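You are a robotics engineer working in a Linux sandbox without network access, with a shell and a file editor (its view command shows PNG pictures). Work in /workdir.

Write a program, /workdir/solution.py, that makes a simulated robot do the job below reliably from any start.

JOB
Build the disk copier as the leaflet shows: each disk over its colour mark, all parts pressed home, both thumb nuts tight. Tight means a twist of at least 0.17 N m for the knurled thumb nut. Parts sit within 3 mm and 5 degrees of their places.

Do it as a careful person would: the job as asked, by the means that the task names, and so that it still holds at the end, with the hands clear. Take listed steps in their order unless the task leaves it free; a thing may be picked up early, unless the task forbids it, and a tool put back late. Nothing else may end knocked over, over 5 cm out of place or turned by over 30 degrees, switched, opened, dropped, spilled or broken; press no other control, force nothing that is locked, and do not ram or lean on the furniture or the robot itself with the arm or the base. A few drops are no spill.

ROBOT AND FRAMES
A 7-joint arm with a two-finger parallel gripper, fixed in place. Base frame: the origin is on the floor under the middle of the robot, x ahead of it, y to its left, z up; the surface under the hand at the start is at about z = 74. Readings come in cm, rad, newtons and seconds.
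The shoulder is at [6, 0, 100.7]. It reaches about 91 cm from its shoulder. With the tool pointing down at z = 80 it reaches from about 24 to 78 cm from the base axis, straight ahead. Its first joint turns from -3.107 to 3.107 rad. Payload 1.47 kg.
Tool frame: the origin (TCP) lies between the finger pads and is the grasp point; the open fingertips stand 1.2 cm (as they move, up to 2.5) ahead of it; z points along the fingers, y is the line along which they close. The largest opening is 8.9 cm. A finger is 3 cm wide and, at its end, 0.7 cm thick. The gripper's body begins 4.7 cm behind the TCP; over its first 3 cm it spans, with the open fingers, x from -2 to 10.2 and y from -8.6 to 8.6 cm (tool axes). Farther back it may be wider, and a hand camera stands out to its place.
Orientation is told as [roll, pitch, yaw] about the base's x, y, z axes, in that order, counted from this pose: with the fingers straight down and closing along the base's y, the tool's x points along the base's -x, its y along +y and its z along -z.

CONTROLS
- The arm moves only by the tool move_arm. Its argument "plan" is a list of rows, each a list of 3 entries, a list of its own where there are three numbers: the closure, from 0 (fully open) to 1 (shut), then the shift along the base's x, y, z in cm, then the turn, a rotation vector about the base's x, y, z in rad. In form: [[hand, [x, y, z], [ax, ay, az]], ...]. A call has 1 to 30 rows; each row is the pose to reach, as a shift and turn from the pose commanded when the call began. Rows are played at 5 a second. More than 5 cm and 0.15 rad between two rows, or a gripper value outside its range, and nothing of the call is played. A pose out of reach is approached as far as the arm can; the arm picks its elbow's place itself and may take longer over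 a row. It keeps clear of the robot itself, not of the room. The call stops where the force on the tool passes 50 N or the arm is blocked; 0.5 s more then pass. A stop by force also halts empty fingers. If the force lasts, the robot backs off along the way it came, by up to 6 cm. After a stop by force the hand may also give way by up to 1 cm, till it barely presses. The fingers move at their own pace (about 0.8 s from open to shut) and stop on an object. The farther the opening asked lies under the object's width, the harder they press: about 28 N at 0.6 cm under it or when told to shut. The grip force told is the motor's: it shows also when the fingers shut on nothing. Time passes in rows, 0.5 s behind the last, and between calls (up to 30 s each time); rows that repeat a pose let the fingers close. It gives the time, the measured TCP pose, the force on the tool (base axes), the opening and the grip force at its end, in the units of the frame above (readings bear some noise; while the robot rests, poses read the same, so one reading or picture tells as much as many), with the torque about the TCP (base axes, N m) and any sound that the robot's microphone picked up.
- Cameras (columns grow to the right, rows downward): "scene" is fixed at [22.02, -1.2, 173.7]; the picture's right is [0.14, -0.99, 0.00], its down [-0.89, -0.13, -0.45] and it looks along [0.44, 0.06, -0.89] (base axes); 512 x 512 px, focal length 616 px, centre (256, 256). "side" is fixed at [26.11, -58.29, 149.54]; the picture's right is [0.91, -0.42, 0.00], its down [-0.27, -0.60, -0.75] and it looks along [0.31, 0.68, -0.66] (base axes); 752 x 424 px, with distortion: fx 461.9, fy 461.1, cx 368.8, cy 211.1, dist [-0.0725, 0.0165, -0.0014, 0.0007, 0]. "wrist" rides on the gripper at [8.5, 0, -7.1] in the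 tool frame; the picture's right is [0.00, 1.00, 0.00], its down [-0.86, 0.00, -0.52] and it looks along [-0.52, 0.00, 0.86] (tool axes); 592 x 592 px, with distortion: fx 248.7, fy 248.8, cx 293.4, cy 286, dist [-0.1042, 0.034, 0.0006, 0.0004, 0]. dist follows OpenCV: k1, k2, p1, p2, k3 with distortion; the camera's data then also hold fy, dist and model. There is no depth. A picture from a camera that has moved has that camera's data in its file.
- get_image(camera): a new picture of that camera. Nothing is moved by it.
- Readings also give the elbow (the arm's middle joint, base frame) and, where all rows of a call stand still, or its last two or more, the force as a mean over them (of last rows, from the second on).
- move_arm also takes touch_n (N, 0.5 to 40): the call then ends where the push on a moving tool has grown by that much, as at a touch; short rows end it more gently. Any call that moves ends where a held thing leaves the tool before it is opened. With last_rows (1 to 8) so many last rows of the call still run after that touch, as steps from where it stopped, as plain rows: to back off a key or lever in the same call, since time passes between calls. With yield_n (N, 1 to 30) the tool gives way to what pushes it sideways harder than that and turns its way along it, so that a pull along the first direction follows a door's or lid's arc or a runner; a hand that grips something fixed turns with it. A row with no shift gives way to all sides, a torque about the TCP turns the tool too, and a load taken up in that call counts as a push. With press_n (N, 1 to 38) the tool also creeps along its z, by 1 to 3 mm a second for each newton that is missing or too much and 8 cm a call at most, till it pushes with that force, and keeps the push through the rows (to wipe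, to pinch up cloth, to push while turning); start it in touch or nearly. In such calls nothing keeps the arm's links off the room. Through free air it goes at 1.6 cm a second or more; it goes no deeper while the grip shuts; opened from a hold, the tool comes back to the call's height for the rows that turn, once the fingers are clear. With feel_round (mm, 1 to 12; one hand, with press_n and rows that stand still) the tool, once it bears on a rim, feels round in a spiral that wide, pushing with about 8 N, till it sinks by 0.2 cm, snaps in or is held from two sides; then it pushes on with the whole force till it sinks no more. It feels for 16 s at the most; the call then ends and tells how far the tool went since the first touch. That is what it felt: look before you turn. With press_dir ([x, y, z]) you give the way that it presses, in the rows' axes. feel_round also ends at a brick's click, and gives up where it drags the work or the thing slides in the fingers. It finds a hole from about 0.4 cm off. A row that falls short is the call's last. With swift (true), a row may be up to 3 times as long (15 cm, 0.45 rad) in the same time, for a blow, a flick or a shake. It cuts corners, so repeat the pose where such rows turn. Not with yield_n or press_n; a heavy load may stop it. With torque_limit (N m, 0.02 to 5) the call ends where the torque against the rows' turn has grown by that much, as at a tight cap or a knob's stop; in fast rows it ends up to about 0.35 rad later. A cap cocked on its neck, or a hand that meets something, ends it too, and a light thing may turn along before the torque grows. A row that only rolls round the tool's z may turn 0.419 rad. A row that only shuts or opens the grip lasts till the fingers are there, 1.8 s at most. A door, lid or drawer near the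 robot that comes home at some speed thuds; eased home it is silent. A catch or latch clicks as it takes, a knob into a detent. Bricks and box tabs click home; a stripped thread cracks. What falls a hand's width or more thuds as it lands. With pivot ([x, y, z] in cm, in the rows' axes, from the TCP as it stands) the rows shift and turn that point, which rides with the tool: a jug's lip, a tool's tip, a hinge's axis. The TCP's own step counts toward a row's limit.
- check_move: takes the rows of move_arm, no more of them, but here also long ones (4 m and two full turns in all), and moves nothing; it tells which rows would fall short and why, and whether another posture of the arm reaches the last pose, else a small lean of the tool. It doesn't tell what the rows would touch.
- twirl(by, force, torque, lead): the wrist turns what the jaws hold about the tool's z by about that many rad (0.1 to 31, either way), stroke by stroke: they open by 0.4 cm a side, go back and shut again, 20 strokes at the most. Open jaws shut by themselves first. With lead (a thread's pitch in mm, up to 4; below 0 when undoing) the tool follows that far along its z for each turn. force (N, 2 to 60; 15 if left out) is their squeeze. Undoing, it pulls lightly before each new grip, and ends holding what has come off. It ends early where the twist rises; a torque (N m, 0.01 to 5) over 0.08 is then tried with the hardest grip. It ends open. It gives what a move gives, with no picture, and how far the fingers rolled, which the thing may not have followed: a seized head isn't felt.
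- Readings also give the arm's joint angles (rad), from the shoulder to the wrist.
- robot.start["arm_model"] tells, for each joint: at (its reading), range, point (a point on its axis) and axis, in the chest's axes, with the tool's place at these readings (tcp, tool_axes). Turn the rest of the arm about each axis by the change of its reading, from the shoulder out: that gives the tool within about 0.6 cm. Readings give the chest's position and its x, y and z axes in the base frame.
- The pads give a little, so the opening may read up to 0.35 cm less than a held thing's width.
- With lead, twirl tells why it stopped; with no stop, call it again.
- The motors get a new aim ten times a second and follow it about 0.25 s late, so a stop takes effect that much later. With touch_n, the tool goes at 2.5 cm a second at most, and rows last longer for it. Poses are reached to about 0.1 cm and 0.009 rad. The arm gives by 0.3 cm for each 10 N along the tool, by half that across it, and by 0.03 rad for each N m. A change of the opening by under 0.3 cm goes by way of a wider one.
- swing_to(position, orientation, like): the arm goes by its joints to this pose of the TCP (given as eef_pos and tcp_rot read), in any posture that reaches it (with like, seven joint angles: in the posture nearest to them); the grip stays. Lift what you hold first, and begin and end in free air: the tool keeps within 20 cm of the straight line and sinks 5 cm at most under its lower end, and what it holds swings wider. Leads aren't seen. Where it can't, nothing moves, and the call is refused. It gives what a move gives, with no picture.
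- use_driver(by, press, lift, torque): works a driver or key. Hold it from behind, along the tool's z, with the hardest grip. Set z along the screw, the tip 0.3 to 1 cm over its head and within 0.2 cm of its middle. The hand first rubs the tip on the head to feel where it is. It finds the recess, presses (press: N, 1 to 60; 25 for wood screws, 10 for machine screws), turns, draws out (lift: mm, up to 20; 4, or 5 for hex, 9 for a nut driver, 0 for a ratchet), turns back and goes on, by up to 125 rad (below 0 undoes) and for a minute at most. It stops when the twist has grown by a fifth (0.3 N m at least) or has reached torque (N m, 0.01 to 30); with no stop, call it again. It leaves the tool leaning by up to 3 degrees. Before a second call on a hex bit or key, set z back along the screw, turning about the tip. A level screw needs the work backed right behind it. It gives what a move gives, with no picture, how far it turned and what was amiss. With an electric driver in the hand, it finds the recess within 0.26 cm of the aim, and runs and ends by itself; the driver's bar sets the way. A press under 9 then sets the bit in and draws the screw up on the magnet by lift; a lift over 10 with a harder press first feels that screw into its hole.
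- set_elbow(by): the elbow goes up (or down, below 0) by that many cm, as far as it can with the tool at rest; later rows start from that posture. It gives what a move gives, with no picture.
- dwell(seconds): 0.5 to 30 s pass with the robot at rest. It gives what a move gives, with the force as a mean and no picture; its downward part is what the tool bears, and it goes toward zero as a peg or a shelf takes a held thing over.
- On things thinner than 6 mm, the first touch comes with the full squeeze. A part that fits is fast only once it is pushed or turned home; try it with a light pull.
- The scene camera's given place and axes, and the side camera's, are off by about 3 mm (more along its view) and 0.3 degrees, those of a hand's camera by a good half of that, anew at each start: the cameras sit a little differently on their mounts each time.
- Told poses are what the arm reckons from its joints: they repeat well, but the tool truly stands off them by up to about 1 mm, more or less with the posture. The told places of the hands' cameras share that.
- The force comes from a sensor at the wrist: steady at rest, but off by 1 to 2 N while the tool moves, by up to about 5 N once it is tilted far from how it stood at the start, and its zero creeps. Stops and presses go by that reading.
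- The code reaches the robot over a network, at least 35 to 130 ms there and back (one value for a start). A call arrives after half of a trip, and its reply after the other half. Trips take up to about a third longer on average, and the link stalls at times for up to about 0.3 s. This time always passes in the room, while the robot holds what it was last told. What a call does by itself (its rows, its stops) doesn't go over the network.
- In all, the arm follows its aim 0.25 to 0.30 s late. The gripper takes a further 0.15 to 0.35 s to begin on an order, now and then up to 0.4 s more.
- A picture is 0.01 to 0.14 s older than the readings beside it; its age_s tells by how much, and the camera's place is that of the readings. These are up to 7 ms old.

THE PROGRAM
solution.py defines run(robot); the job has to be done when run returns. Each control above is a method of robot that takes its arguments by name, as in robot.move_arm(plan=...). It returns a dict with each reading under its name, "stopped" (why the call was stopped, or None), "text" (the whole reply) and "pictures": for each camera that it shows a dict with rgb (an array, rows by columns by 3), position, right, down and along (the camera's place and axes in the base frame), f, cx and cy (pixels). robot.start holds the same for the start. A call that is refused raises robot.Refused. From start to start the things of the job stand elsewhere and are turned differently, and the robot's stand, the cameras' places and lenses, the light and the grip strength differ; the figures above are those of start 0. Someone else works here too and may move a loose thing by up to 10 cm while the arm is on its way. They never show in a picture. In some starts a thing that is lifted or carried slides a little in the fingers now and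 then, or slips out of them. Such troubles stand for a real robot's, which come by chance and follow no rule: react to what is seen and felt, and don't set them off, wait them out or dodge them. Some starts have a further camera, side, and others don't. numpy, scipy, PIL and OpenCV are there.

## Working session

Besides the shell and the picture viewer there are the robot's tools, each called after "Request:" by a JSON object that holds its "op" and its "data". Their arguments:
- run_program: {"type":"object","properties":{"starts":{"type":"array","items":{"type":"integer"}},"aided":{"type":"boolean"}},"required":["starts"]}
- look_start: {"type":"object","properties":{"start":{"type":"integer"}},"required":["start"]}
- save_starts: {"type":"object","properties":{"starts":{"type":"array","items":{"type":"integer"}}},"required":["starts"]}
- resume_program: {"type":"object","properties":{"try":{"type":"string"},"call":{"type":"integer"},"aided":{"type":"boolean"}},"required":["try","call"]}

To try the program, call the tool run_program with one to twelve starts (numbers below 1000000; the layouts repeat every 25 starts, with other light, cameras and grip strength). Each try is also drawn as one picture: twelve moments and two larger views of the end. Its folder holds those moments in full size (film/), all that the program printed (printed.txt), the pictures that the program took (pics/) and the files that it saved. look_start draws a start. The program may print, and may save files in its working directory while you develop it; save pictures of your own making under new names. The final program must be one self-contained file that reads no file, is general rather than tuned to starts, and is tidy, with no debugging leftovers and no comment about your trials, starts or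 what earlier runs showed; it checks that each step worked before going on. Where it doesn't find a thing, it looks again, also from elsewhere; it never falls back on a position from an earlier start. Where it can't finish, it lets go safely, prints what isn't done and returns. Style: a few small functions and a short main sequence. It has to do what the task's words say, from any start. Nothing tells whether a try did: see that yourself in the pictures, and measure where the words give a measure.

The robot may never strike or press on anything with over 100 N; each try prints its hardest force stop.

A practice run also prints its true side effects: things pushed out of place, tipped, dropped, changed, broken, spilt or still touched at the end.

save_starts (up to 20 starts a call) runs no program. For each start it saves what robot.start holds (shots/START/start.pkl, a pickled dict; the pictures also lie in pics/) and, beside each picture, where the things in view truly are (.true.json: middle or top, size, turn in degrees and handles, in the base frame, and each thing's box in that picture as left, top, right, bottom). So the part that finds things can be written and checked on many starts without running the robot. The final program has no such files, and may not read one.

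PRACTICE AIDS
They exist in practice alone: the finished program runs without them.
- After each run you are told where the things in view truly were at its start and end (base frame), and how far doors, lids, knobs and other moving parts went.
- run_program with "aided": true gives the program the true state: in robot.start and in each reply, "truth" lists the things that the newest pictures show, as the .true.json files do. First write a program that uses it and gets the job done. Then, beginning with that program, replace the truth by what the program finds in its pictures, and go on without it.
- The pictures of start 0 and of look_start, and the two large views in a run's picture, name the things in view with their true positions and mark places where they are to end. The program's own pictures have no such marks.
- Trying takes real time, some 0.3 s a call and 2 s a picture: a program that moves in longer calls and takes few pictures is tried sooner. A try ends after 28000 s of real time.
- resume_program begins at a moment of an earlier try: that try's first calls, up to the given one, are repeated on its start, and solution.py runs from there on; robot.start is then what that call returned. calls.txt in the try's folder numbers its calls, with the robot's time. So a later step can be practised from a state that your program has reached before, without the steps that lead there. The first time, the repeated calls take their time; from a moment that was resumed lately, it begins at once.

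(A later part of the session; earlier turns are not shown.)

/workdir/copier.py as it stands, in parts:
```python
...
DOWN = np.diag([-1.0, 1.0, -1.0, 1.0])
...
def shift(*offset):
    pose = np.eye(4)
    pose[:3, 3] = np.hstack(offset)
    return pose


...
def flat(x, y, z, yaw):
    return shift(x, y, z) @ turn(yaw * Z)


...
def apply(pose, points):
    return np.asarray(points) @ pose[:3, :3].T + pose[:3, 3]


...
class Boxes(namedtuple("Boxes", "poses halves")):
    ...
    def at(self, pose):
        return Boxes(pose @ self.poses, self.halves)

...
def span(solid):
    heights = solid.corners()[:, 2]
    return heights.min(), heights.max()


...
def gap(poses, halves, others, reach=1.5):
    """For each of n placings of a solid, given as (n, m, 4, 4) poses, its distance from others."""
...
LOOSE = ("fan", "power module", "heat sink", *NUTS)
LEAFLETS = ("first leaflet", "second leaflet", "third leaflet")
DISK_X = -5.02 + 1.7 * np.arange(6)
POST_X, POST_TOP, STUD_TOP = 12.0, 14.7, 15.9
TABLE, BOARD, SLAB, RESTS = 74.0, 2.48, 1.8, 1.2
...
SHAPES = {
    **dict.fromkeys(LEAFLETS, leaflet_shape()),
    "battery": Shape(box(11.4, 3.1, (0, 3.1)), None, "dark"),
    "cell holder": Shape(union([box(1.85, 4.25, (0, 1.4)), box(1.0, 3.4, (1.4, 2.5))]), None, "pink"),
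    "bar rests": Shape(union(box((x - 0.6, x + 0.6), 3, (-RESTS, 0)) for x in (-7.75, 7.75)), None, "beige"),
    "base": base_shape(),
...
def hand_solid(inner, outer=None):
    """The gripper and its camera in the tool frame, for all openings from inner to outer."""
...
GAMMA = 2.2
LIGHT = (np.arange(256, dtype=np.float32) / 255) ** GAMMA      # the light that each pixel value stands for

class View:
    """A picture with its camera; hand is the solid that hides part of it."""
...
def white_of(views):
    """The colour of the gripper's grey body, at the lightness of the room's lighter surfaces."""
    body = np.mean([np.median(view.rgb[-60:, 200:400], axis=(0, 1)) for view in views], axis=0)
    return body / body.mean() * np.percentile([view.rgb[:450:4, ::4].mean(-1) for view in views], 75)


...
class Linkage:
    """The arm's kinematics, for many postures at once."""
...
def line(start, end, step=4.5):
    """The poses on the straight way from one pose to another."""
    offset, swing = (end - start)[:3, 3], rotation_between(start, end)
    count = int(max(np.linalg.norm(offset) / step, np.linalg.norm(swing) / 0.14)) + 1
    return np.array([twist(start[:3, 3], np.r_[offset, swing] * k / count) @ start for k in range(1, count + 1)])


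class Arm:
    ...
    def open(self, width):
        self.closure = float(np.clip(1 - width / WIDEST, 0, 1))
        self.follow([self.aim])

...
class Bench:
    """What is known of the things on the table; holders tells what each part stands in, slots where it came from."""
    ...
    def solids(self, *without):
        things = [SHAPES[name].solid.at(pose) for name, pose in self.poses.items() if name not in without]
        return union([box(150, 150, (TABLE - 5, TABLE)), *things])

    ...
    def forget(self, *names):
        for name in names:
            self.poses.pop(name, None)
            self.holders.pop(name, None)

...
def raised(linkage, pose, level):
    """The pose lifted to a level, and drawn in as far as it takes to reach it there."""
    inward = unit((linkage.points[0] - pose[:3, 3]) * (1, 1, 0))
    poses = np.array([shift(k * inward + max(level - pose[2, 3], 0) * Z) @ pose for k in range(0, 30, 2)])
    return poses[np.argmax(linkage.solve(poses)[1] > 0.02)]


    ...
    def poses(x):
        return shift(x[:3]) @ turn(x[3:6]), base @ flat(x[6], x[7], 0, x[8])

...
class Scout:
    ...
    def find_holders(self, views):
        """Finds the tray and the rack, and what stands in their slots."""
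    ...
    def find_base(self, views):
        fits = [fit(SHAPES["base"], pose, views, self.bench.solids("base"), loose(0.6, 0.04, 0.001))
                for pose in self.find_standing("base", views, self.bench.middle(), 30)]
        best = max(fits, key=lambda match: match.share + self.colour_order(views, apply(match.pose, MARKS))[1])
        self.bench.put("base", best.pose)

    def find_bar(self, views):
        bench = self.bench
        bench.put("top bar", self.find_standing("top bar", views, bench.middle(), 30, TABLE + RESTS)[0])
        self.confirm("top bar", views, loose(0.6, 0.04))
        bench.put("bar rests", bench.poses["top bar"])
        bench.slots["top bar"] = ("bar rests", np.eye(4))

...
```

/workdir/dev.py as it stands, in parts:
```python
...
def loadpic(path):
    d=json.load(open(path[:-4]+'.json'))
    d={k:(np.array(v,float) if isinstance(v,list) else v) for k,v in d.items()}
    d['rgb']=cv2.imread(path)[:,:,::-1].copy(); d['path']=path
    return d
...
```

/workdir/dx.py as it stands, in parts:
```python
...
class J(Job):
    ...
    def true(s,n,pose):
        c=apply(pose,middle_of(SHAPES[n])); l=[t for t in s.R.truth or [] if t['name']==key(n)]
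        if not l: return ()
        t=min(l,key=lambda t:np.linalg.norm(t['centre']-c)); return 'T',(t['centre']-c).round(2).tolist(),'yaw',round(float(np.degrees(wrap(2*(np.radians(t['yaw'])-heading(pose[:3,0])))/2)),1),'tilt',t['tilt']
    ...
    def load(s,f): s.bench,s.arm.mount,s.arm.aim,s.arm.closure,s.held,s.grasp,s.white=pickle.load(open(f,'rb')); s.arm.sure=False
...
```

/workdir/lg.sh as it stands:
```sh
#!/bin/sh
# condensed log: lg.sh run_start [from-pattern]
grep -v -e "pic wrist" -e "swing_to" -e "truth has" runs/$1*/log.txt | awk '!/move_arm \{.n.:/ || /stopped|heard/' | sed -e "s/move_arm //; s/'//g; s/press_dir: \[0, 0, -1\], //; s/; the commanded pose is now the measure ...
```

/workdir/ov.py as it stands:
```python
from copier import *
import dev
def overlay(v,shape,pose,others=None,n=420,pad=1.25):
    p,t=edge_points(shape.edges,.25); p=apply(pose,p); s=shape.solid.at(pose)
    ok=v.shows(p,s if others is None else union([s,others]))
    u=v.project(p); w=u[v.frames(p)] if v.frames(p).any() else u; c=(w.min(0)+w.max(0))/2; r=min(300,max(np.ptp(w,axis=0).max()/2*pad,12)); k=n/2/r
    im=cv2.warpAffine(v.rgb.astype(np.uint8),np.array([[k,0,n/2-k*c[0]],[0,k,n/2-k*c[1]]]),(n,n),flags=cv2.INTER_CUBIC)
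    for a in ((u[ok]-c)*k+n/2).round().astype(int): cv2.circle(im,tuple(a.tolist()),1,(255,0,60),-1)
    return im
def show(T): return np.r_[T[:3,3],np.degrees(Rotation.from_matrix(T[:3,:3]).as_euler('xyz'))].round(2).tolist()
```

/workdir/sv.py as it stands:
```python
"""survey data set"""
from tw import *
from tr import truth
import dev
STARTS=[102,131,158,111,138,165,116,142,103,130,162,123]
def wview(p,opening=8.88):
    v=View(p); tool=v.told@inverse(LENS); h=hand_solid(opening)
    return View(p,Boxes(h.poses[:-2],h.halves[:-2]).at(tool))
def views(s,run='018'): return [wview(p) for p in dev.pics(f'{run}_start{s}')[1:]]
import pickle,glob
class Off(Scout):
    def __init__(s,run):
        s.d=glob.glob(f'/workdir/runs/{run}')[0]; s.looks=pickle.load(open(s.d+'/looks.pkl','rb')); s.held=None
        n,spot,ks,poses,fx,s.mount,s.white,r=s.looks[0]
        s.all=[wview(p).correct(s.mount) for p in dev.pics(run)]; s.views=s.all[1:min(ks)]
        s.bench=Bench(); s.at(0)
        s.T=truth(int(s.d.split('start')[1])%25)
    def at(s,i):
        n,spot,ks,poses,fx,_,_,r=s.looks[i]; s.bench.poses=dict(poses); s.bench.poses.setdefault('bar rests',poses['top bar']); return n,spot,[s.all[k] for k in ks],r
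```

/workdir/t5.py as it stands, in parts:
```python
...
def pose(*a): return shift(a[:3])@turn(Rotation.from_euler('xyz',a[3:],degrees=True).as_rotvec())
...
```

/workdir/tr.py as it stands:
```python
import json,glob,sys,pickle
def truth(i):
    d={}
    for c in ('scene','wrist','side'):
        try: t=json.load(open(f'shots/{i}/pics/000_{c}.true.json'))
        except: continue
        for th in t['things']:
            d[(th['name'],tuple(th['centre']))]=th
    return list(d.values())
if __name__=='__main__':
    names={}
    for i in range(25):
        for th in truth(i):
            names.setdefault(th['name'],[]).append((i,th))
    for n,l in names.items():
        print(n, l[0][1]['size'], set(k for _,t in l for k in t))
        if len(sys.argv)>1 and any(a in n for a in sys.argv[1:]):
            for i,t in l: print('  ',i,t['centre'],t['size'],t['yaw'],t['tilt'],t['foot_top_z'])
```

View /workdir/v/a.png

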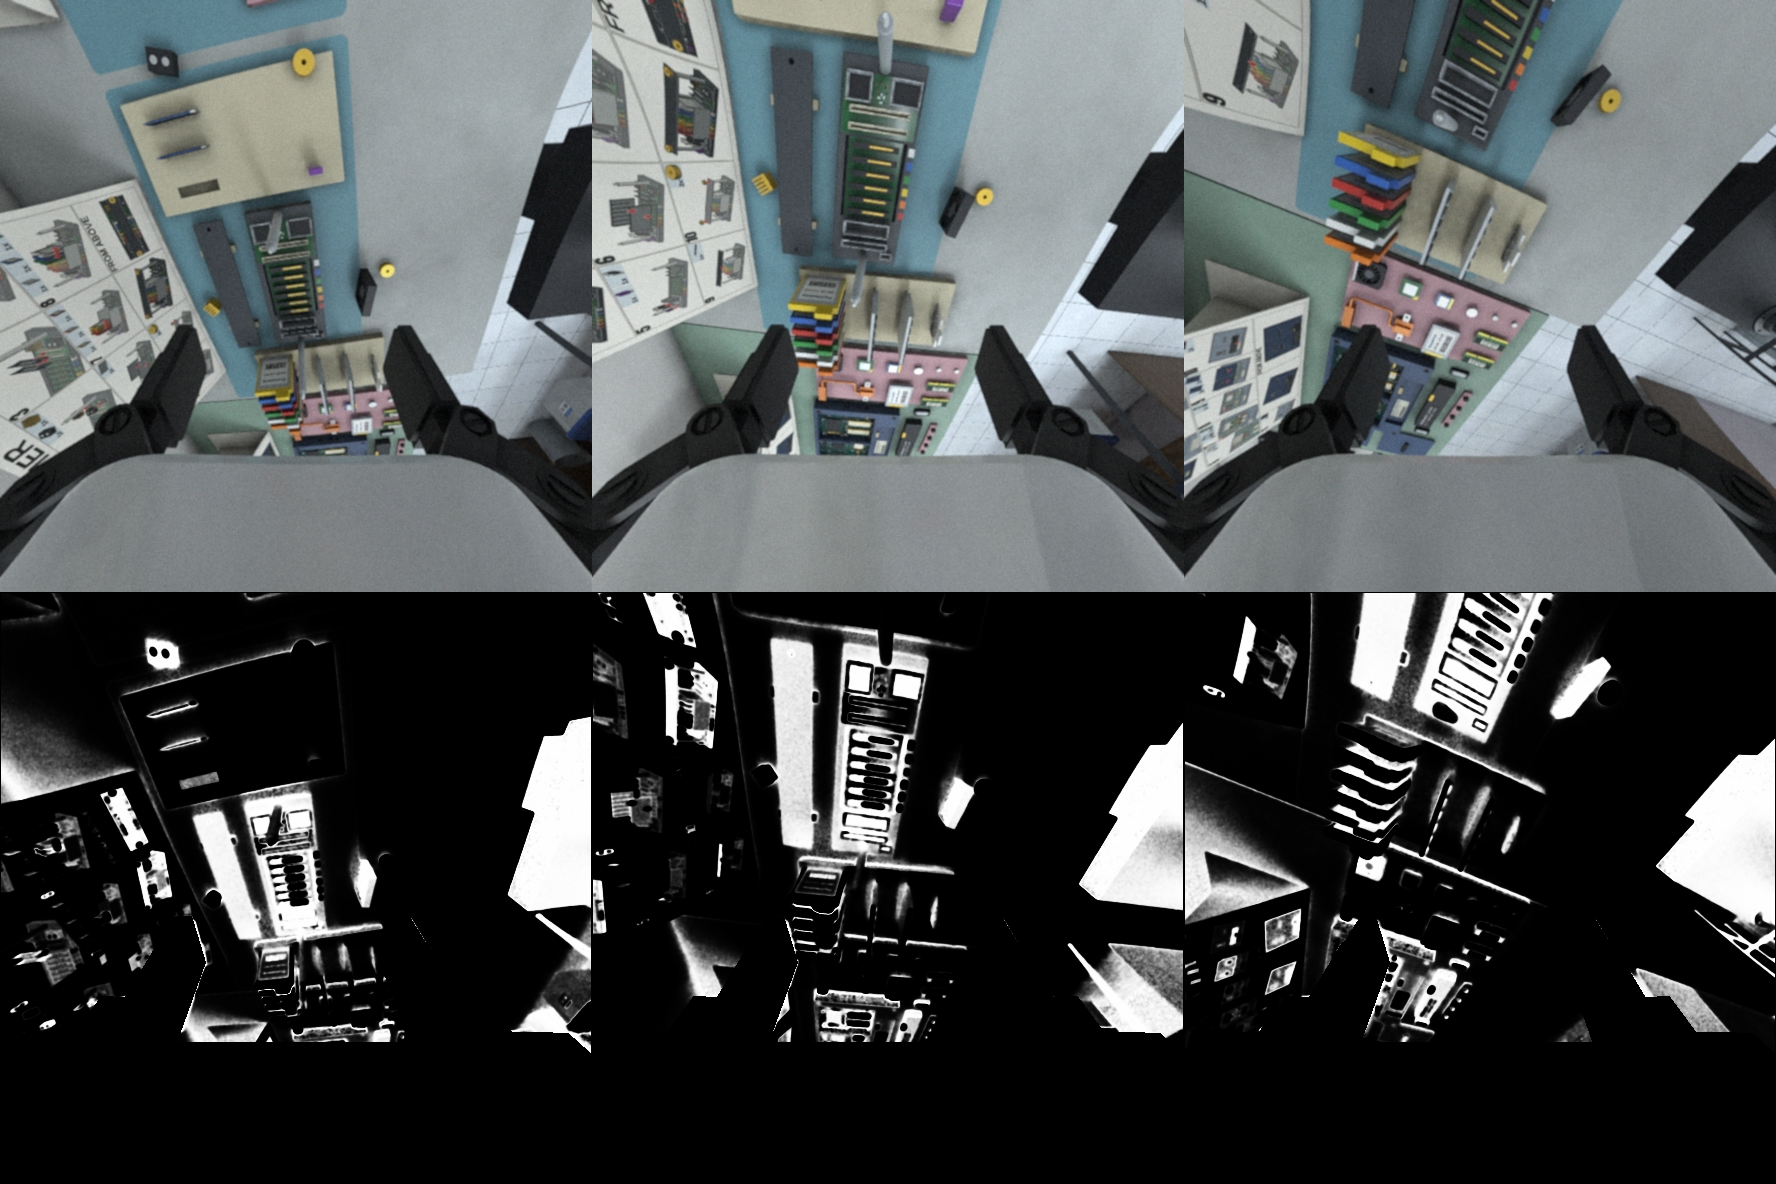

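```bash
cd /workdir && cat > t41.py <<'E'
from sv import *
import sys,time,dx,copier
from ov import show
class O(Scout):
    def __init__(s,d):
        s.held=None; s.bench=Bench()
        P=sorted(glob.glob(d+'/pics/*_wrist.png'))[1:8]; s.views=[wview(dev.loadpic(p)) for p in P]; s.white=white_of(s.views)
        sc=View(dev.loadpic(d+'/pics/000_scene.png')); s.centre=sc.eye+sc.pose[:3,2]*(TABLE-sc.eye[2])/sc.pose[2,2]
        s.R=type('R',(),{'truth':truth(int(d.split('start')[1])%25)})
se=copier.search; M=[]
def s2(*a,**k):
    r=se(*a,**k); M.append(round(r[1],2)); return r
copier.search=s2
for d in sorted(sum((glob.glob(f'runs/{a}*') for a in sys.argv[1:]),[])):
    o=O(d); M.clear()
    try:
        o.find_holders(o.views); out=[]
        for k in range(3):
            o.bench.forget('base','top bar','bar rests')
            o.find_bar(o.views); o.find_base(o.views)
            out+=[np.abs(dx.J.true(o,n,o.bench.poses[n])[1]).max() for n in ('top bar','base')]
    except Trouble as t: out=t
    print(d,M,out,flush=True)
E
(python t41.py 018 > /tmp/a.txt 2>&1 &  python t41.py 019 020 > /tmp/b.txt 2>&1; wait); cat /tmp/a.txt /tmp/b.txt | sed 's/np.float64//g; s/np.float32//g'
```

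```text
runs/018_start102 [(0.8), (0.7), (0.72), (0.55), (0.72), (0.55), (0.72), (0.54)] [(0.34), (0.14), (0.34), (0.14), (0.34), (0.14)]
runs/018_start103 [(0.77), (0.73), (0.71), (0.61), (0.72), (0.61), (0.71), (0.6)] [(0.08), (0.16), (0.08), (0.16), (0.09), (0.16)]
runs/018_start111 [(0.78), (0.68), (0.72), (0.59), (0.72), (0.59), (0.72), (0.6)] [(0.26), (0.29), (0.26), (0.29), (0.26), (0.29)]
runs/018_start116 [(0.78), (0.72), (0.81), (0.62), (0.81), (0.63), (0.81), (0.62)] [(0.19), (0.11), (0.19), (0.1), (0.19), (0.1)]
runs/018_start123 [(0.78), (0.72), (0.73), (0.5), (0.73), (0.5), (0.73), (0.51)] [(0.09), (0.17), (0.09), (0.17), (0.1), (0.17)]
runs/018_start130 [(0.77), (0.72), (0.66), (0.54), (0.66), (0.53), (0.66), (0.53)] [(0.22), (0.23), (0.22), (0.23), (0.21), (0.22)]
runs/018_start131 [(0.77), (0.7), (0.65), (0.49), (0.65), (0.49), (0.65), (0.47)] [(0.19), (0.14), (0.19), (0.11), (0.21), (0.11)]
runs/018_start138 [(0.77), (0.71), (0.69), (0.57), (0.69), (0.58), (0.69), (0.58)] [(0.26), (0.25), (0.26), (0.25), (0.26), (0.25)]
runs/018_start142 [(0.76), (0.7), (0.74), (0.55), (0.74), (0.55), (0.74), (0.55)] [(0.01), (0.07), (0.01), (0.07), (0.01), (0.07)]
runs/018_start158 [(0.76), (0.72), (0.75), (0.55), (0.75), (0.55), (0.75), (0.55)] [(0.35), (0.46), (0.35), (0.37), (0.35), (0.45)]
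runs/018_start162 [(0.8), (0.73), (0.73), (0.61), (0.73), (0.61), (0.73), (0.61)] [(0.23), (0.09), (0.23), (0.09), (0.23), (0.09)]
runs/018_start165 [(0.77), (0.72), (0.62), (0.6), (0.62), (0.6), (0.62), (0.6)] [(0.14), (0.17), (0.15), (0.17), (0.15), (0.17)]
runs/019_start200 [(0.76), (0.68), (0.71), (0.47), (0.71), (0.48), (0.71), (0.47)] [(0.09), (0.05), (0.09), (0.05), (0.09), (0.05)]
runs/019_start202 [(0.81), (0.71), (0.72), (0.56), (0.72), (0.57), (0.72), (0.56)] [(0.31), (0.17), (0.31), (0.17), (0.31), (0.18)]
runs/019_start206 [(0.78), (0.68), (0.66), (0.48), (0.66), (0.46), (0.66), (0.49)] [(0.25), (0.18), (0.25), (0.18), (0.26), (0.18)]
runs/019_start211 [(0.77), (0.68), (0.75), (0.55), (0.75), (0.55), (0.75), (0.56)] [(0.06), (0.14), (0.05), (0.14), (0.05), (0.15)]
runs/019_start215 [(0.8), (0.7), (0.62), (0.58), (0.62), (0.58), (0.62), (0.58)] [(0.18), (0.22), (0.18), (0.22), (0.18), (0.22)]
runs/019_start217 [(0.76), (0.72), (0.72), (0.52), (0.72), (0.52), (0.72), (0.51)] [(0.19), (0.11), (0.19), (0.11), (0.19), (0.11)]
runs/020_start300 [(0.76), (0.67), (0.69), (0.47), (0.69), (0.48), (0.69), (0.48)] [(0.26), (0.12), (0.26), (0.12), (0.26), (0.12)]
runs/020_start305 [(0.78), (0.68), (0.72), (0.55), (0.72), (0.56), (0.72), (0.56)] [(0.24), (0.19), (0.24), (0.19), (0.24), (0.19)]
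runs/020_start306 [(0.79), (0.71), (0.7), (0.49), (0.7), (0.49), (0.7), (0.49)] [(0.13), (0.15), (0.13), (0.15), (0.13), (0.15)]
runs/020_start309 [(0.8), (0.68), (0.72), (0.53), (0.72), (0.53), (0.72), (0.54)] [(0.25), (0.21), (0.25), (0.21), (0.25), (0.22)]
runs/020_start311 [(0.75), (0.7), (0.74), (0.59), (0.74), (0.59), (0.74), (0.59)] [(0.09), (0.18), (0.09), (0.17), (0.09), (0.18)]
runs/020_start315 [(0.76), (0.72), (0.64), (0.62), (0.64), (0.62), (0.65), (0.62)] [(0.23), (0.2), (0.23), (0.21), (0.23), (0.2)]
runs/020_start316 [(0.78), (0.73), (0.8), (0.57), (0.8), (0.57), (0.8), (0.57)] [(0.18), (0.16), (0.18), (0.16), (0.18), (0.16)]
runs/020_start317 [(0.76), (0.71), (0.74), (0.55), (0.74), (0.54), (0.74), (0.54)] [(0.23), (0.26), (0.23), (0.27), (0.23), (0.27)]
```

```bash
cd /workdir && cp -r src src_old_0000; ./lg.sh 020_start300 | sed -n '/STEP heat sink/,/AGAIN heat/p' | cut -c1-230; ./lg.sh 020_start315 | sed -n '/STEP right nut/,/AGAIN/p' | cut -c1-230;  ./lg.sh 020_start316 | sed -n '/STEP top bar/,/STEP left/p' | cut -c1-200
```

```text
STEP heat sink call 191
PLAN heat sink inf 0 None None cpu 0.3
ASIDE heat sink
PLAN heat sink inf 0 None None cpu 1.0
PLAN heat sink 4.05 2.4 [-2.09,0.0,1.99,180.0,75.0,-0.0] 26 cpu 0.4
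refit heat sink [-0.0,-0.06,0.01,0.33,0.0,-0.0] 0.74 348 T [-0.07,0.14,0.0] yaw 53.3 tilt 90
refit heat sink [0.0,0.05,-0.02,0.07,0.0,0.0] 0.67 694 T [-0.03,0.1,0.01] yaw 74.2 tilt 90
  #198 {touch_n: 6,n: 5,d: [-0.04,0.03,-2.62]} [80.07,6.92,77.33] F [-0.3,-1.1,0.4] M [0.14,-0.04,0.05] o 3.19 0.0
inhand same [0.61,0.61,0.67]  T [0.05,0.04,-0.01] yaw 28.6 tilt 90
  #204 {touch_n: 3,n: 11,d: [0.0,0.0,-2.2]} [51.19,-4.88,77.34] F [-0.6,-0.7,0.8] M [0.11,-0.08,0.03] o 2.39 23.9 row 8: touch the 
refit heat sink [0.0,0.11,-0.02,0.39,-0.0,-0.0] 0.7 348 T [-0.05,0.13,0.0] yaw -57.6 tilt 90
PLAN heat sink 10.11 2.4 [-2.07,0.0,3.28,0.0,-37.5,0.0] 0 cpu 0.7
ASIDE heat sink
PLAN heat sink 8.85 2.4 [-2.07,0.0,3.28,0.0,-37.5,0.0] 23 cpu 2.9
refit heat sink [0.0,-0.04,-0.01,-0.39,0.0,0.0] 0.79 348 T [-0.02,0.12,0.0] yaw 78.5 tilt 90
refit heat sink [0.0,0.01,0.01,0.02,0.0,0.0] 0.42 695 T [-2.83,4.93,0.0] yaw -84.5 tilt 90
  #215 {touch_n: 6,n: 4,d: [0.01,-0.01,-1.72]} [51.24,-6.21,77.24] F [0.0,-1.4,0.3] M [0.08,0.01,0.04] o 3.19 0.0
PRINT Trouble with the heat sink: the fingers did not get the heat sink.
AGAIN heat sink call 219
STEP right nut call 536
PLAN right nut 1.97 2.4 [0.0,0.0,2.75,0.0,0.0,-75.0] 2 cpu 0.1
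refit right nut [0.02,0.04,-0.0,0.0,0.0,0.0] 0.84 61
PRINT Trouble with the right nut: there is no clear way for the arm.
AGAIN right nut call 543
STEP top bar call 491
PLAN top bar 5.8 4.78 [-0.0,0.0,2.36,0.0,0.0,-180.0] 0 cpu 0.4
ASIDE right nut
PLAN right nut inf 0 None None cpu 15.6
PLAN right nut inf 0 None None cpu 4.4
PRINT Trouble with the top bar: the fingers cannot get at the right nut.
AGAIN top bar call 495
refit base [0.02,-0.0,-0.0,0.01,0.01,0.08] 0.67 1347 T [0.01,0.05,-0.05] yaw 0.1 tilt 0
refit base [0.02,-0.0,-0.0,0.01,0.01,0.08] 0.67 1348 T [0.01,0.05,-0.05] yaw 0.1 tilt 0
refit tray [0.01,0.01,-0.0,0.01,0.01,-0.01] 0.82 1702
refit tray [0.01,0.0,-0.0,0.01,0.01,-0.01] 0.82 1702
refit rack [0.01,-0.03,0.0,-0.03,0.02,-0.03] 0.83 783
refit rack [0.0,-0.03,0.0,-0.03,0.01,-0.04] 0.83 784
refit top bar [-0.04,-0.44,-0.77,-0.33,0.33,-0.08] 0.23 1273 T [24.34,1.28,-12.73] yaw -81.8 tilt 0
refit top bar [0.14,-0.21,0.07,-0.17,-0.23,0.02] 0.8 1352 T [-0.03,0.0,-0.07] yaw 0.1 tilt 0
locate left nut [ 54.3 -16.4  76.4] 4 2.27 [54.34,-16.4,75.8,-0.0,0.0,76.73] cpu 15.9
locate right nut [73.2 -5.2 74.7] 4 2.28 [73.28,-5.23,74.01,0.0,-0.0,0.55] cpu 15.0
PLAN top bar 5.81 4.78 [-0.0,0.0,2.36,0.0,0.0,0.0] 1 cpu 0.4
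ASIDE right nut
PLAN right nut 12.76 2.4 [-0.0,-0.43,3.63,-0.0,-37.5,90.0] 14 cpu 11.6
refit right nut [0.01,0.04,0.0,-0.0,0.0,0.01] 0.93 49
refit right nut [0.0,0.01,0.0,0.0,-0.0,0.01] 0.82 62
  #574 {touch_n: 6,n: 3,d: [0.0,0.01,-0.63]} [73.31,-5.63,77.64] F [-0.8,-0.6,-0.4] M [0.1,-0.08,-0.08] o 3.2 0.0
inhand same [0.87,0.88,0.88] 
  #579 {touch_n: 3,n: 11,d: [0.0,0.0,-2.2]} [63.77,-11.21,79.41] F [-0.3,-0.7,0.2] M [0.08,-0.07,-0.01] o 2.36 26.3 row 8: touch the 
refit right nut [0.01,-0.05,0.0,0.0,0.0,-0.15] 0.87 62
PLAN top bar 5.81 4.78 [-0.0,0.0,2.36,0.0,0.0,0.0] 1 cpu 0.5
refit top bar [0.0,-0.0,0.0,-0.0,0.0,-0.07] 0.82 272 T [-0.03,-0.0,-0.07] yaw 0.2 tilt 0
refit top bar [-0.01,0.0,-0.01,-0.0,0.02,-0.01] 0.82 514 T [-0.03,0.01,-0.06] yaw 0.2 tilt 0
  #589 {touch_n: 6,n: 4,d: [-0.0,-0.01,-1.9]} [75.04,9.49,77.64] F [-0.8,-0.5,0.1] M [0.06,-0.12,-0.01] o 5.56 0.0
inhand same [0.73,0.79,0.84]  T [-0.02,0.02,0.0] yaw 0.2 tilt 1
inhand same [0.75,0.75,0.81]  T [-0.01,0.04,0.03] yaw 0.3 tilt 0
  #596 {touch_n: 6,n: 3,d: [0.0,0.0,0.0]} [50.71,8.57,93.78] F [-0.9,-0.6,-1.1] M [0.09,-0.14,-0.01] o 4.8 25.8
  #597 {touch_n: 4,n: 11,d: [0.01,0.0,-2.2]} [50.73,8.62,91.61] F [-1.0,-0.4,-1.1] M [0.05,-0.15,0.0] o 4.8 25.7
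  #598 {touch_n: 5,n: 10,d: [0.0,0.0,-1.12]} [50.78,8.62,91.1] F [-0.8,-0.4,0.7] M [0.09,0.08,-0.01] o 4.8 26.2 row 7: touch the 
lowered [-0.01,0.03,0.01,0.15,-0.2,-0.08]
PROUD?
refit top bar [0.01,0.09,0.01,0.0,0.01,-0.18] 0.81 235 T [-0.04,0.04,-0.01] yaw 0.3 tilt 0
STEP left nut call 601
```

```bash
cd /workdir && ./lg.sh 020_start311 | sed -n '/STEP fan/,/STEP boot/p' | cut -c1-200;  ./lg.sh 020_start311 | sed -n '/STEP back wall/,/STEP orange/p' | cut -c1-200
```

```text
STEP fan call 304
PLAN fan 2.49 6.0 [0.25,0.0,5.04,0.0,0.0,0.0] 0 cpu 1.0
refit fan [-0.03,-0.01,-0.0,0.0,-0.0,-0.06] 0.7 271 T [0.05,-0.02,0.0] yaw -0.2 tilt 0
refit fan [0.01,-0.01,-0.01,0.0,-0.01,-0.0] 0.65 542 T [0.04,-0.01,0.01] yaw -0.2 tilt 0
  #311 {touch_n: 6,n: 7,d: [0.01,-0.01,-4.57]} [43.73,-10.77,79.05] F [-0.2,-0.2,-0.3] M [0.02,-0.05,0.01] o 6.76 0.0 
inhand same [0.44,0.45,0.53]  T [0.02,-0.06,0.02] yaw -0.1 tilt 0
refit base [-0.01,-0.03,-0.0,0.01,-0.01,-0.07] 0.82 374 T [0.03,-0.07,-0.05] yaw -0.2 tilt 0
inhand same [0.47,0.48,0.56]  T [0.09,0.01,-0.02] yaw -0.1 tilt 0
refit base [0.0,0.01,0.0,-0.0,0.0,0.01] 0.69 207 T [0.04,-0.06,-0.05] yaw -0.2 tilt 0
  #318 {touch_n: 6,n: 3,d: [-0.0,-0.01,0.0]} [51.97,5.9,84.29] F [0.1,0.0,-1.1] M [-0.01,0.01,0.01] o 6.0 27.7 
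  #319 {touch_n: 4,n: 11,d: [0.0,0.0,-2.2]} [51.97,5.88,82.56] F [-0.4,-0.9,-0.2] M [0.02,0.02,0.02] o 6.0 27.6  row 9: touch the 
  #321 {touch_n: 6,n: 3,d: [-0.04,-0.7,-0.0]} [51.93,5.21,84.26] F [-0.2,-0.1,-1.1] M [0.01,-0.03,0.01] o 6.0 28.1 
  #322 {touch_n: 4,n: 11,d: [0.0,0.0,-2.2]} [51.94,5.25,82.78] F [-0.2,0.8,0.1] M [-0.11,-0.04,0.01] o 6.0 27.7  row 8: touch the 
slide 0.02
  #324 {touch_n: 6,n: 3,d: [0.03,0.7,-0.0]} [51.98,5.95,84.24] F [-0.2,-0.3,-0.9] M [0.04,-0.03,0.0] o 6.0 28.0 
  #325 {touch_n: 4,n: 11,d: [0.0,0.0,-2.2]} [51.98,5.88,82.57] F [-0.7,-0.8,-0.5] M [0.0,-0.03,0.02] o 6.0 27.2  row 9: touch the 
  #327 {touch_n: 6,n: 3,d: [0.07,-0.07,-0.0]} [52.05,5.83,84.32] F [-0.1,0.1,-0.8] M [-0.03,-0.02,0.0] o 6.0 27.9 
  #328 {touch_n: 4,n: 11,d: [0.0,0.0,-2.2]} [51.95,5.84,82.49] F [-2.1,-0.1,-1.2] M [-0.09,-0.04,0.04] o 6.0 28.0  row 9: touch the 
  #330 {touch_n: 6,n: 3,d: [-0.08,0.21,-0.0]} [51.97,6.07,84.32] F [-0.1,0.1,-1.1] M [-0.02,-0.02,0.01] o 6.0 27.9 
  #331 {touch_n: 4,n: 11,d: [0.0,0.0,-2.2]} [51.95,6.03,82.76] F [0.2,-0.5,-0.3] M [0.08,0.0,0.0] o 6.0 27.6  row 8: touch the 
  #333 {touch_n: 6,n: 3,d: [-0.11,-0.27,-0.0]} [51.87,5.79,84.27] F [-0.1,0.2,-1.0] M [-0.03,-0.02,0.01] o 6.0 27.4 
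  #334 {touch_n: 4,n: 11,d: [0.0,0.0,-2.2]} [51.91,5.81,82.1] F [0.5,0.0,-0.9] M [0.01,0.0,0.02] o 6.0 27.7 
  #335 {touch_n: 5,n: 10,d: [0.0,0.0,-1.12]} [51.9,5.82,81.59] F [0.4,0.3,0.1] M [-0.03,-0.01,0.03] o 6.0 27.7  row 7: touch the 
lowered [0.07,0.09,0.01,-0.08,0.04,-0.13]
PROUD?
refit fan [0.03,0.02,-0.08,-0.02,0.05,0.02] 0.62 149 T [0.05,-0.08,0.07] yaw -0.3 tilt 0
STEP boot stick call 338
STEP back wall call 379
PLAN back wall 2.98 0.8 [-0.0,-0.2,8.71,0.0,0.0,0.0] 0 cpu 0.1
refit rack [-0.04,-0.02,-0.0,0.0,0.0,-0.11] 0.81 257
refit back wall [0.0,-0.11,0.0,0.22,0.01,0.01] 0.69 187 T [0.03,-0.15,0.0] yaw 0.1 tilt 1
refit rack [0.02,-0.01,-0.0,0.01,0.01,0.12] 0.75 501
refit back wall [-0.01,-0.0,0.0,0.1,0.02,-0.01] 0.68 350 T [0.05,-0.14,0.0] yaw -0.0 tilt 1
  #386 {touch_n: 6,n: 6,d: [-0.03,-0.01,-3.69]} [59.49,22.73,83.08] F [-0.3,0.2,-0.5] M [-0.04,-0.04,0.01] o 1.6 0.0 
slide -0.87
inhand [0.0,0.0,-0.87,0.0,0.0,-0.0] [0.45,0.51,0.55] TAKEN T [-0.04,-0.05,-0.34] yaw 0.5 tilt 1
refit base [-0.05,-0.02,-0.0,0.0,-0.0,-0.02] 0.79 411 T [0.01,-0.05,-0.05] yaw -0.2 tilt 0
inhand same [0.53,0.55,0.52]  T [-0.07,-0.08,-0.31] yaw 0.5 tilt 1
refit base [0.07,0.0,0.0,0.0,-0.0,-0.03] 0.83 295 T [0.08,-0.06,-0.05] yaw -0.2 tilt 0
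  #393 {touch_n: 6,n: 3,d: [-0.07,0.0,0.0]} [45.44,2.68,87.53] F [-0.1,0.5,-1.3] M [-0.08,-0.02,0.01] o 0.84 27.6 
  #394 {touch_n: 4,n: 11,d: [0.0,0.0,-2.2]} [45.46,2.71,85.38] F [0.6,0.2,-1.6] M [-0.04,-0.09,0.01] o 0.84 28.8 
  #395 {touch_n: 5,n: 11,d: [0.0,0.0,-1.32]} [45.48,2.71,84.89] F [0.1,-0.2,0.1] M [0.0,-0.01,0.04] o 0.84 27.9  row 7: touch the 
  #397 {touch_n: 6,n: 3,d: [-0.04,-0.7,-0.0]} [45.41,1.98,87.54] F [-0.3,0.3,-1.2] M [-0.07,-0.05,0.01] o 0.84 28.0 
  #398 {touch_n: 4,n: 11,d: [0.0,0.0,-2.2]} [45.36,2.03,86.37] F [-0.2,-0.1,-0.5] M [-0.01,-0.04,0.01] o 0.84 28.1  row 6: touch the 
slide -0.31
  #400 {touch_n: 6,n: 3,d: [0.03,0.7,0.0]} [45.43,2.7,87.84] F [-0.4,-0.3,-1.3] M [0.03,-0.06,0.01] o 0.84 28.1 
  #401 {touch_n: 4,n: 11,d: [0.0,0.0,-2.2]} [45.44,2.7,85.69] F [0.3,-0.1,-1.0] M [0.01,-0.11,0.01] o 0.84 28.1 
  #402 {touch_n: 5,n: 11,d: [0.0,0.0,-1.32]} [45.47,2.69,84.9] F [0.2,-0.2,0.0] M [-0.05,-0.05,0.03] o 0.84 27.7  row 9: touch the 
lowered [-0.06,0.03,-0.07,0.16,0.01,-0.12]
PROUD?
refit back wall [-0.01,-0.04,-0.04,0.19,-0.06,-0.02] 0.6 169 T [-0.04,-0.06,-0.06] yaw -0.2 tilt 1
STEP front wall call 405
PLAN front wall 2.56 0.8 [-0.0,-0.2,6.91,0.0,0.0,-180.0] 0 cpu 0.1
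refit rack [0.02,-0.05,0.0,0.0,0.0,-0.06] 0.86 265
refit front wall [0.0,-0.07,0.0,0.22,0.0,0.01] 0.75 214 T [0.06,-0.03,0.0] yaw 0.1 tilt 1
refit rack [0.02,0.01,-0.0,0.0,0.01,-0.05] 0.76 513
refit front wall [0.0,0.01,0.0,0.18,0.02,0.01] 0.77 543 T [0.05,-0.01,0.01] yaw 0.1 tilt 1
  #412 {touch_n: 6,n: 8,d: [-0.0,-0.01,-5.49]} [54.03,22.6,81.34] F [-0.3,0.0,-0.7] M [-0.01,-0.06,0.02] o 1.6 0.0 
inhand same [0.47,0.46,0.59]  T [0.1,-0.02,0.04] yaw -0.2 tilt 0
refit base [-0.05,-0.01,-0.0,-0.0,-0.01,0.07] 0.79 308 T [0.02,-0.07,-0.05] yaw -0.3 tilt 0
inhand same [0.49,0.52,0.56]  T [0.14,-0.03,-0.03] yaw -0.2 tilt 0
refit base [0.06,0.04,0.0,0.0,-0.0,-0.03] 0.77 197 T [0.09,-0.03,-0.05] yaw -0.3 tilt 0
  #419 {touch_n: 6,n: 3,d: [-0.06,-0.04,-0.0]} [45.78,9.74,85.0] F [-0.3,0.0,-0.9] M [0.01,-0.05,0.01] o 0.84 27.8 
  #420 {touch_n: 4,n: 11,d: [0.0,0.0,-2.2]} [45.75,9.7,82.74] F [-0.6,0.2,-0.8] M [-0.02,-0.08,0.02] o 0.84 28.3 
  #421 {touch_n: 5,n: 11,d: [0.0,0.0,-1.29]} [45.76,9.68,81.93] F [-0.6,0.3,-0.2] M [-0.04,-0.06,0.01] o 0.84 27.3  row 9: touch the 
lowered [-0.01,-0.03,-0.12,-0.04,0.14,-0.05]
PROUD?
refit front wall [0.02,-0.11,-0.2,0.32,0.09,0.09] 0.54 167 T [0.03,0.02,0.1] yaw -0.4 tilt 2
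STEP red disk call 424
PLAN red disk 2.15 7.0 [-0.0,0.0,9.7,0.0,0.0,0.0] 0 cpu 0.2
refit rack [-0.05,0.06,-0.0,0.0,0.01,-0.01] 0.96 270
refit red disk [0.01,-0.02,0.0,0.03,0.02,-0.0] 0.9 117 T [0.0,-0.08,-0.04] yaw 0.1 tilt 0
refit rack [0.01,0.01,-0.0,0.01,0.02,0.05] 0.91 534
refit red disk [0.01,-0.01,0.0,0.01,0.02,-0.01] 0.87 222 T [0.01,-0.06,-0.04] yaw 0.1 tilt 0
  #431 {touch_n: 6,n: 8,d: [-0.0,-0.02,-5.37]} [68.36,21.65,84.11] F [-0.3,0.1,-0.3] M [-0.01,-0.05,0.02] o 7.8 0.1 
inhand same [0.77,0.77,0.78]  T [-0.08,-0.01,0.06] yaw 0.5 tilt 0
refit base [-0.11,-0.01,-0.0,-0.0,0.0,-0.05] 0.78 245 T [-0.02,-0.03,-0.05] yaw -0.2 tilt 0
inhand same [0.75,0.74,0.78]  T [-0.02,0.0,-0.01] yaw 0.6 tilt 0
refit base [0.02,-0.03,-0.0,0.0,0.02,0.05] 0.74 216 T [0.0,-0.06,-0.05] yaw -0.3 tilt 0
  #439 {touch_n: 6,n: 3,d: [-0.02,0.04,0.0]} [49.93,5.99,95.13] F [-0.8,0.1,-1.8] M [-0.01,-0.12,0.01] o 7.0 28.0 
  #440 {touch_n: 4,n: 11,d: [0.0,0.0,-2.2]} [49.99,6.1,93.48] F [-1.1,0.1,0.0] M [0.03,-0.06,0.03] o 7.0 26.9  row 10: touch the
  #442 {touch_n: 6,n: 3,d: [-0.04,-0.7,-0.0]} [49.89,5.4,95.15] F [-0.5,0.0,-1.8] M [0.0,-0.1,0.02] o 7.0 27.8 
  #443 {touch_n: 4,n: 11,d: [0.0,0.0,-2.2]} [49.95,5.39,93.55] F [-1.0,-0.1,0.3] M [-0.03,-0.05,0.0] o 7.0 28.1  row 9: touch the 
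slide 0.09
  #445 {touch_n: 6,n: 3,d: [0.03,0.7,0.0]} [49.94,6.13,95.02] F [-0.5,0.2,-1.4] M [-0.03,-0.08,0.01] o 7.0 27.4 
  #446 {touch_n: 4,n: 11,d: [0.0,0.0,-2.2]} [49.95,6.16,93.49] F [-0.7,0.1,0.0] M [0.03,-0.03,0.02] o 7.0 27.4  row 9: touch the 
  #448 {touch_n: 6,n: 3,d: [0.07,-0.07,0.0]} [50.02,6.04,95.06] F [-0.5,0.0,-1.5] M [-0.01,-0.08,0.01] o 7.0 27.3 
  #449 {touch_n: 4,n: 11,d: [0.0,0.0,-2.2]} [50.03,6.02,93.49] F [-0.6,0.0,-0.3] M [0.03,-0.12,0.01] o 7.0 27.9  row 8: touch the 
  #451 {touch_n: 6,n: 3,d: [-0.08,0.21,0.0]} [49.91,6.21,95.04] F [-0.5,0.0,-1.2] M [0.01,-0.08,0.01] o 7.0 27.8 
  #452 {touch_n: 4,n: 11,d: [0.0,0.0,-2.2]} [49.97,6.27,93.48] F [-0.5,0.0,0.1] M [0.04,-0.03,0.03] o 7.0 27.6  row 9: touch the 
  #454 {touch_n: 6,n: 3,d: [-0.11,-0.27,0.0]} [49.89,5.98,95.08] F [-0.2,0.0,-1.6] M [0.0,-0.04,0.02] o 7.0 27.3 
  #455 {touch_n: 4,n: 11,d: [0.0,0.0,-2.2]} [49.85,5.93,92.83] F [-0.6,-0.2,-1.1] M [0.03,-0.14,0.01] o 7.0 27.5 
  #456 {touch_n: 8,n: 16,d: [0.0,0.0,-5.36]} [49.86,5.94,87.49] F [0.1,0.2,-1.4] M [-0.04,-0.08,0.01] o 7.0 27.7 
  #457 {touch_n: 12,n: 11,d: [0.0,0.0,-1.32]} [49.93,5.96,86.84] F [-0.1,-0.2,0.2] M [-0.03,-0.11,0.0] o 7.0 27.5 heard: snap  row 11: touch the
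lowered [-0.03,0.07,0.07,0.04,0.05,0.24]
STEP orange disk call 459
```

```bash
cd /workdir && for s in 300 305 306 309 311 315 316 317; do echo $s; ./lg.sh 020_start$s | sed -n '/STEP back wall/,/STEP orange/p' | grep -A1 -e PROUD -e "^lowered" | grep -e "refit .* wall" -e lowered | head -5| cut -c1-200; done; cat > t42.py <<'E'
from dx import *
import pickle
b,mount,aim,cl,held,grasp,white=pickle.load(open('runs/020_start315/state_536.pkl','rb'))
start=pickle.load(open('shots/15/start.pkl','rb')); L=Linkage(start)
for n in ('right nut','rack','tray','base','first leaflet'): print(n,show(b.poses[n]))
grip=b.poses['right nut']@flat(0,0,2.75,np.radians(-75))@DOWN
hand=hand_solid(3.2); obs=b.solids()
over=raised(L,grip,grip[2,3]+TABLE+STUD_TOP+1.5-span(hand.at(grip))[0])
near=shift(0,0,75.2+1-apply(grip,2.6*Z)[2])@grip
print(show(over@DOWN),show(near@DOWN))
for p in line(over,near,1): print(p[2,3].round(1),gap(p[None,None]@hand.poses,hand.halves,obs), [n for n in b.poses if gap(p[None,None]@hand.poses,hand.halves,SHAPES[n].solid.at(b.poses[n]))[0]<0.2])
E
python t42.py
```

```text
300
lowered [-0.03,-0.02,-0.1,0.01,-0.05,0.03]
refit back wall [-0.01,-0.12,-0.05,0.42,-0.07,-0.13] 0.64 183 T [-0.01,0.08,-0.05] yaw -0.0 tilt 2
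lowered [0.01,0.05,-0.1,-0.14,-0.02,-0.02]
refit front wall [-0.01,0.01,-0.03,0.15,-0.03,-0.05] 0.76 344 T [0.0,0.04,-0.07] yaw -0.2 tilt 0
lowered [-0.02,-0.05,0.12,0.19,0.08,0.02]
305
lowered [-0.05,0.02,-0.11,0.15,-0.06,0.01]
refit back wall [-0.0,-0.09,-0.13,0.24,-0.01,-0.07] 0.64 183 T [-0.03,-0.12,0.03] yaw 0.6 tilt 2
lowered [-0.04,-0.0,-0.08,-0.03,0.03,0.08]
refit front wall [0.0,-0.08,-0.05,0.32,0.02,-0.01] 0.62 184 T [-0.12,0.03,-0.05] yaw 0.5 tilt 2
lowered [-0.01,-0.02,0.15,-0.09,0.22,-0.01]
306
lowered [0.01,0.04,-0.11,-0.06,0.01,-0.16]
refit back wall [-0.0,-0.07,-0.07,0.24,0.01,-0.02] 0.57 169 T [0.09,-0.06,-0.03] yaw -0.0 tilt 1
lowered [-0.02,0.04,-0.12,0.17,-0.13,0.17]
refit front wall [-0.02,0.04,-0.05,0.13,-0.07,0.25] 0.77 344 T [0.13,-0.01,-0.05] yaw -0.3 tilt 0
lowered [0.11,-0.0,-0.06,0.16,0.13,0.14]
309
lowered [-0.03,0.07,-0.06,0.02,0.12,-0.07]
refit back wall [0.01,-0.0,-0.06,-0.04,-0.01,-0.11] 0.71 247 T [0.03,0.01,-0.04] yaw 0.2 tilt 0
lowered [-0.0,-0.05,-0.13,-0.14,0.09,-0.01]
refit front wall [-0.0,-0.0,-0.12,-0.01,-0.06,-0.02] 0.71 184 T [0.0,-0.0,0.02] yaw 0.2 tilt 0
lowered [0.04,0.03,-0.01,0.19,-0.0,-0.23]
311
lowered [-0.06,0.03,-0.07,0.16,0.01,-0.12]
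refit back wall [-0.01,-0.04,-0.04,0.19,-0.06,-0.02] 0.6 169 T [-0.04,-0.06,-0.06] yaw -0.2 tilt 1
lowered [-0.01,-0.03,-0.12,-0.04,0.14,-0.05]
refit front wall [0.02,-0.11,-0.2,0.32,0.09,0.09] 0.54 167 T [0.03,0.02,0.1] yaw -0.4 tilt 2
lowered [-0.03,0.07,0.07,0.04,0.05,0.24]
315
lowered [0.03,0.0,-0.11,0.08,-0.06,0.05]
refit back wall [-0.01,-0.1,-0.05,0.27,-0.06,0.12] 0.62 169 T [0.05,0.06,-0.05] yaw 0.1 tilt 2
lowered [0.07,0.04,-0.08,0.27,0.04,-0.11]
refit front wall [0.0,-0.07,-0.12,0.02,-0.01,0.15] 0.8 344 T [0.1,0.03,0.03] yaw 0.1 tilt 1
lowered [0.02,-0.09,0.1,-0.16,-0.06,0.17]
316
lowered [0.0,0.01,-0.11,0.1,0.03,0.14]
refit back wall [0.02,-0.02,-0.13,0.09,0.04,0.05] 0.66 183 T [0.03,0.07,0.03] yaw 0.0 tilt 0
lowered [-0.03,-0.02,-0.14,-0.1,-0.13,0.11]
refit front wall [-0.01,0.02,-0.2,0.06,-0.0,-0.06] 0.73 226 T [0.03,-0.01,0.1] yaw 0.2 tilt 1
lowered [0.04,0.0,-0.06,-0.02,0.09,0.27]
317
lowered [-0.07,-0.01,-0.09,-0.05,-0.07,0.14]
refit back wall [-0.01,-0.09,-0.07,0.27,-0.06,0.08] 0.46 156 T [0.0,-0.05,-0.03] yaw -0.2 tilt 1
lowered [-0.0,0.03,-0.11,-0.12,-0.0,-0.07]
refit front wall [0.01,-0.09,-0.08,0.32,0.03,0.07] 0.44 156 T [-0.0,-0.02,-0.02] yaw -0.2 tilt 2
lowered [-0.03,0.01,-0.03,-0.19,-0.01,-0.06]
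right nut [-4.08, -51.33, 74.0, 0.0, 0.0, -135.07]
rack [27.58, -57.33, 74.0, 0.19, 0.06, -179.94]
tray [-19.65, -57.33, 74.0, 0.05, 0.01, -179.94]
base [7.64, -42.43, 74.0, 0.05, 0.18, 91.69]
first leaflet [4.04, -73.7, 74.0, 0.0, 0.0, 179.61]
[-4.08, -51.33, 93.91, 0.0, 0.0, 149.93] [-4.08, -51.33, 78.8, 0.0, 0.0, 149.93]
93.0 [1.5] []
92.0 [1.5] []
91.1 [1.5] []
90.1 [1.5] []
89.2 [1.5] []
88.2 [1.5] []
87.3 [1.5] []
86.4 [1.5] []
85.4 [1.5] []
84.5 [0.953] []
83.5 [0.58] []
82.6 [-0.272] ['top bar']
81.6 [-0.273] ['top bar']
80.7 [-0.273] ['top bar']
79.7 [-0.273] ['top bar']
78.8 [-0.273] ['top bar']
```

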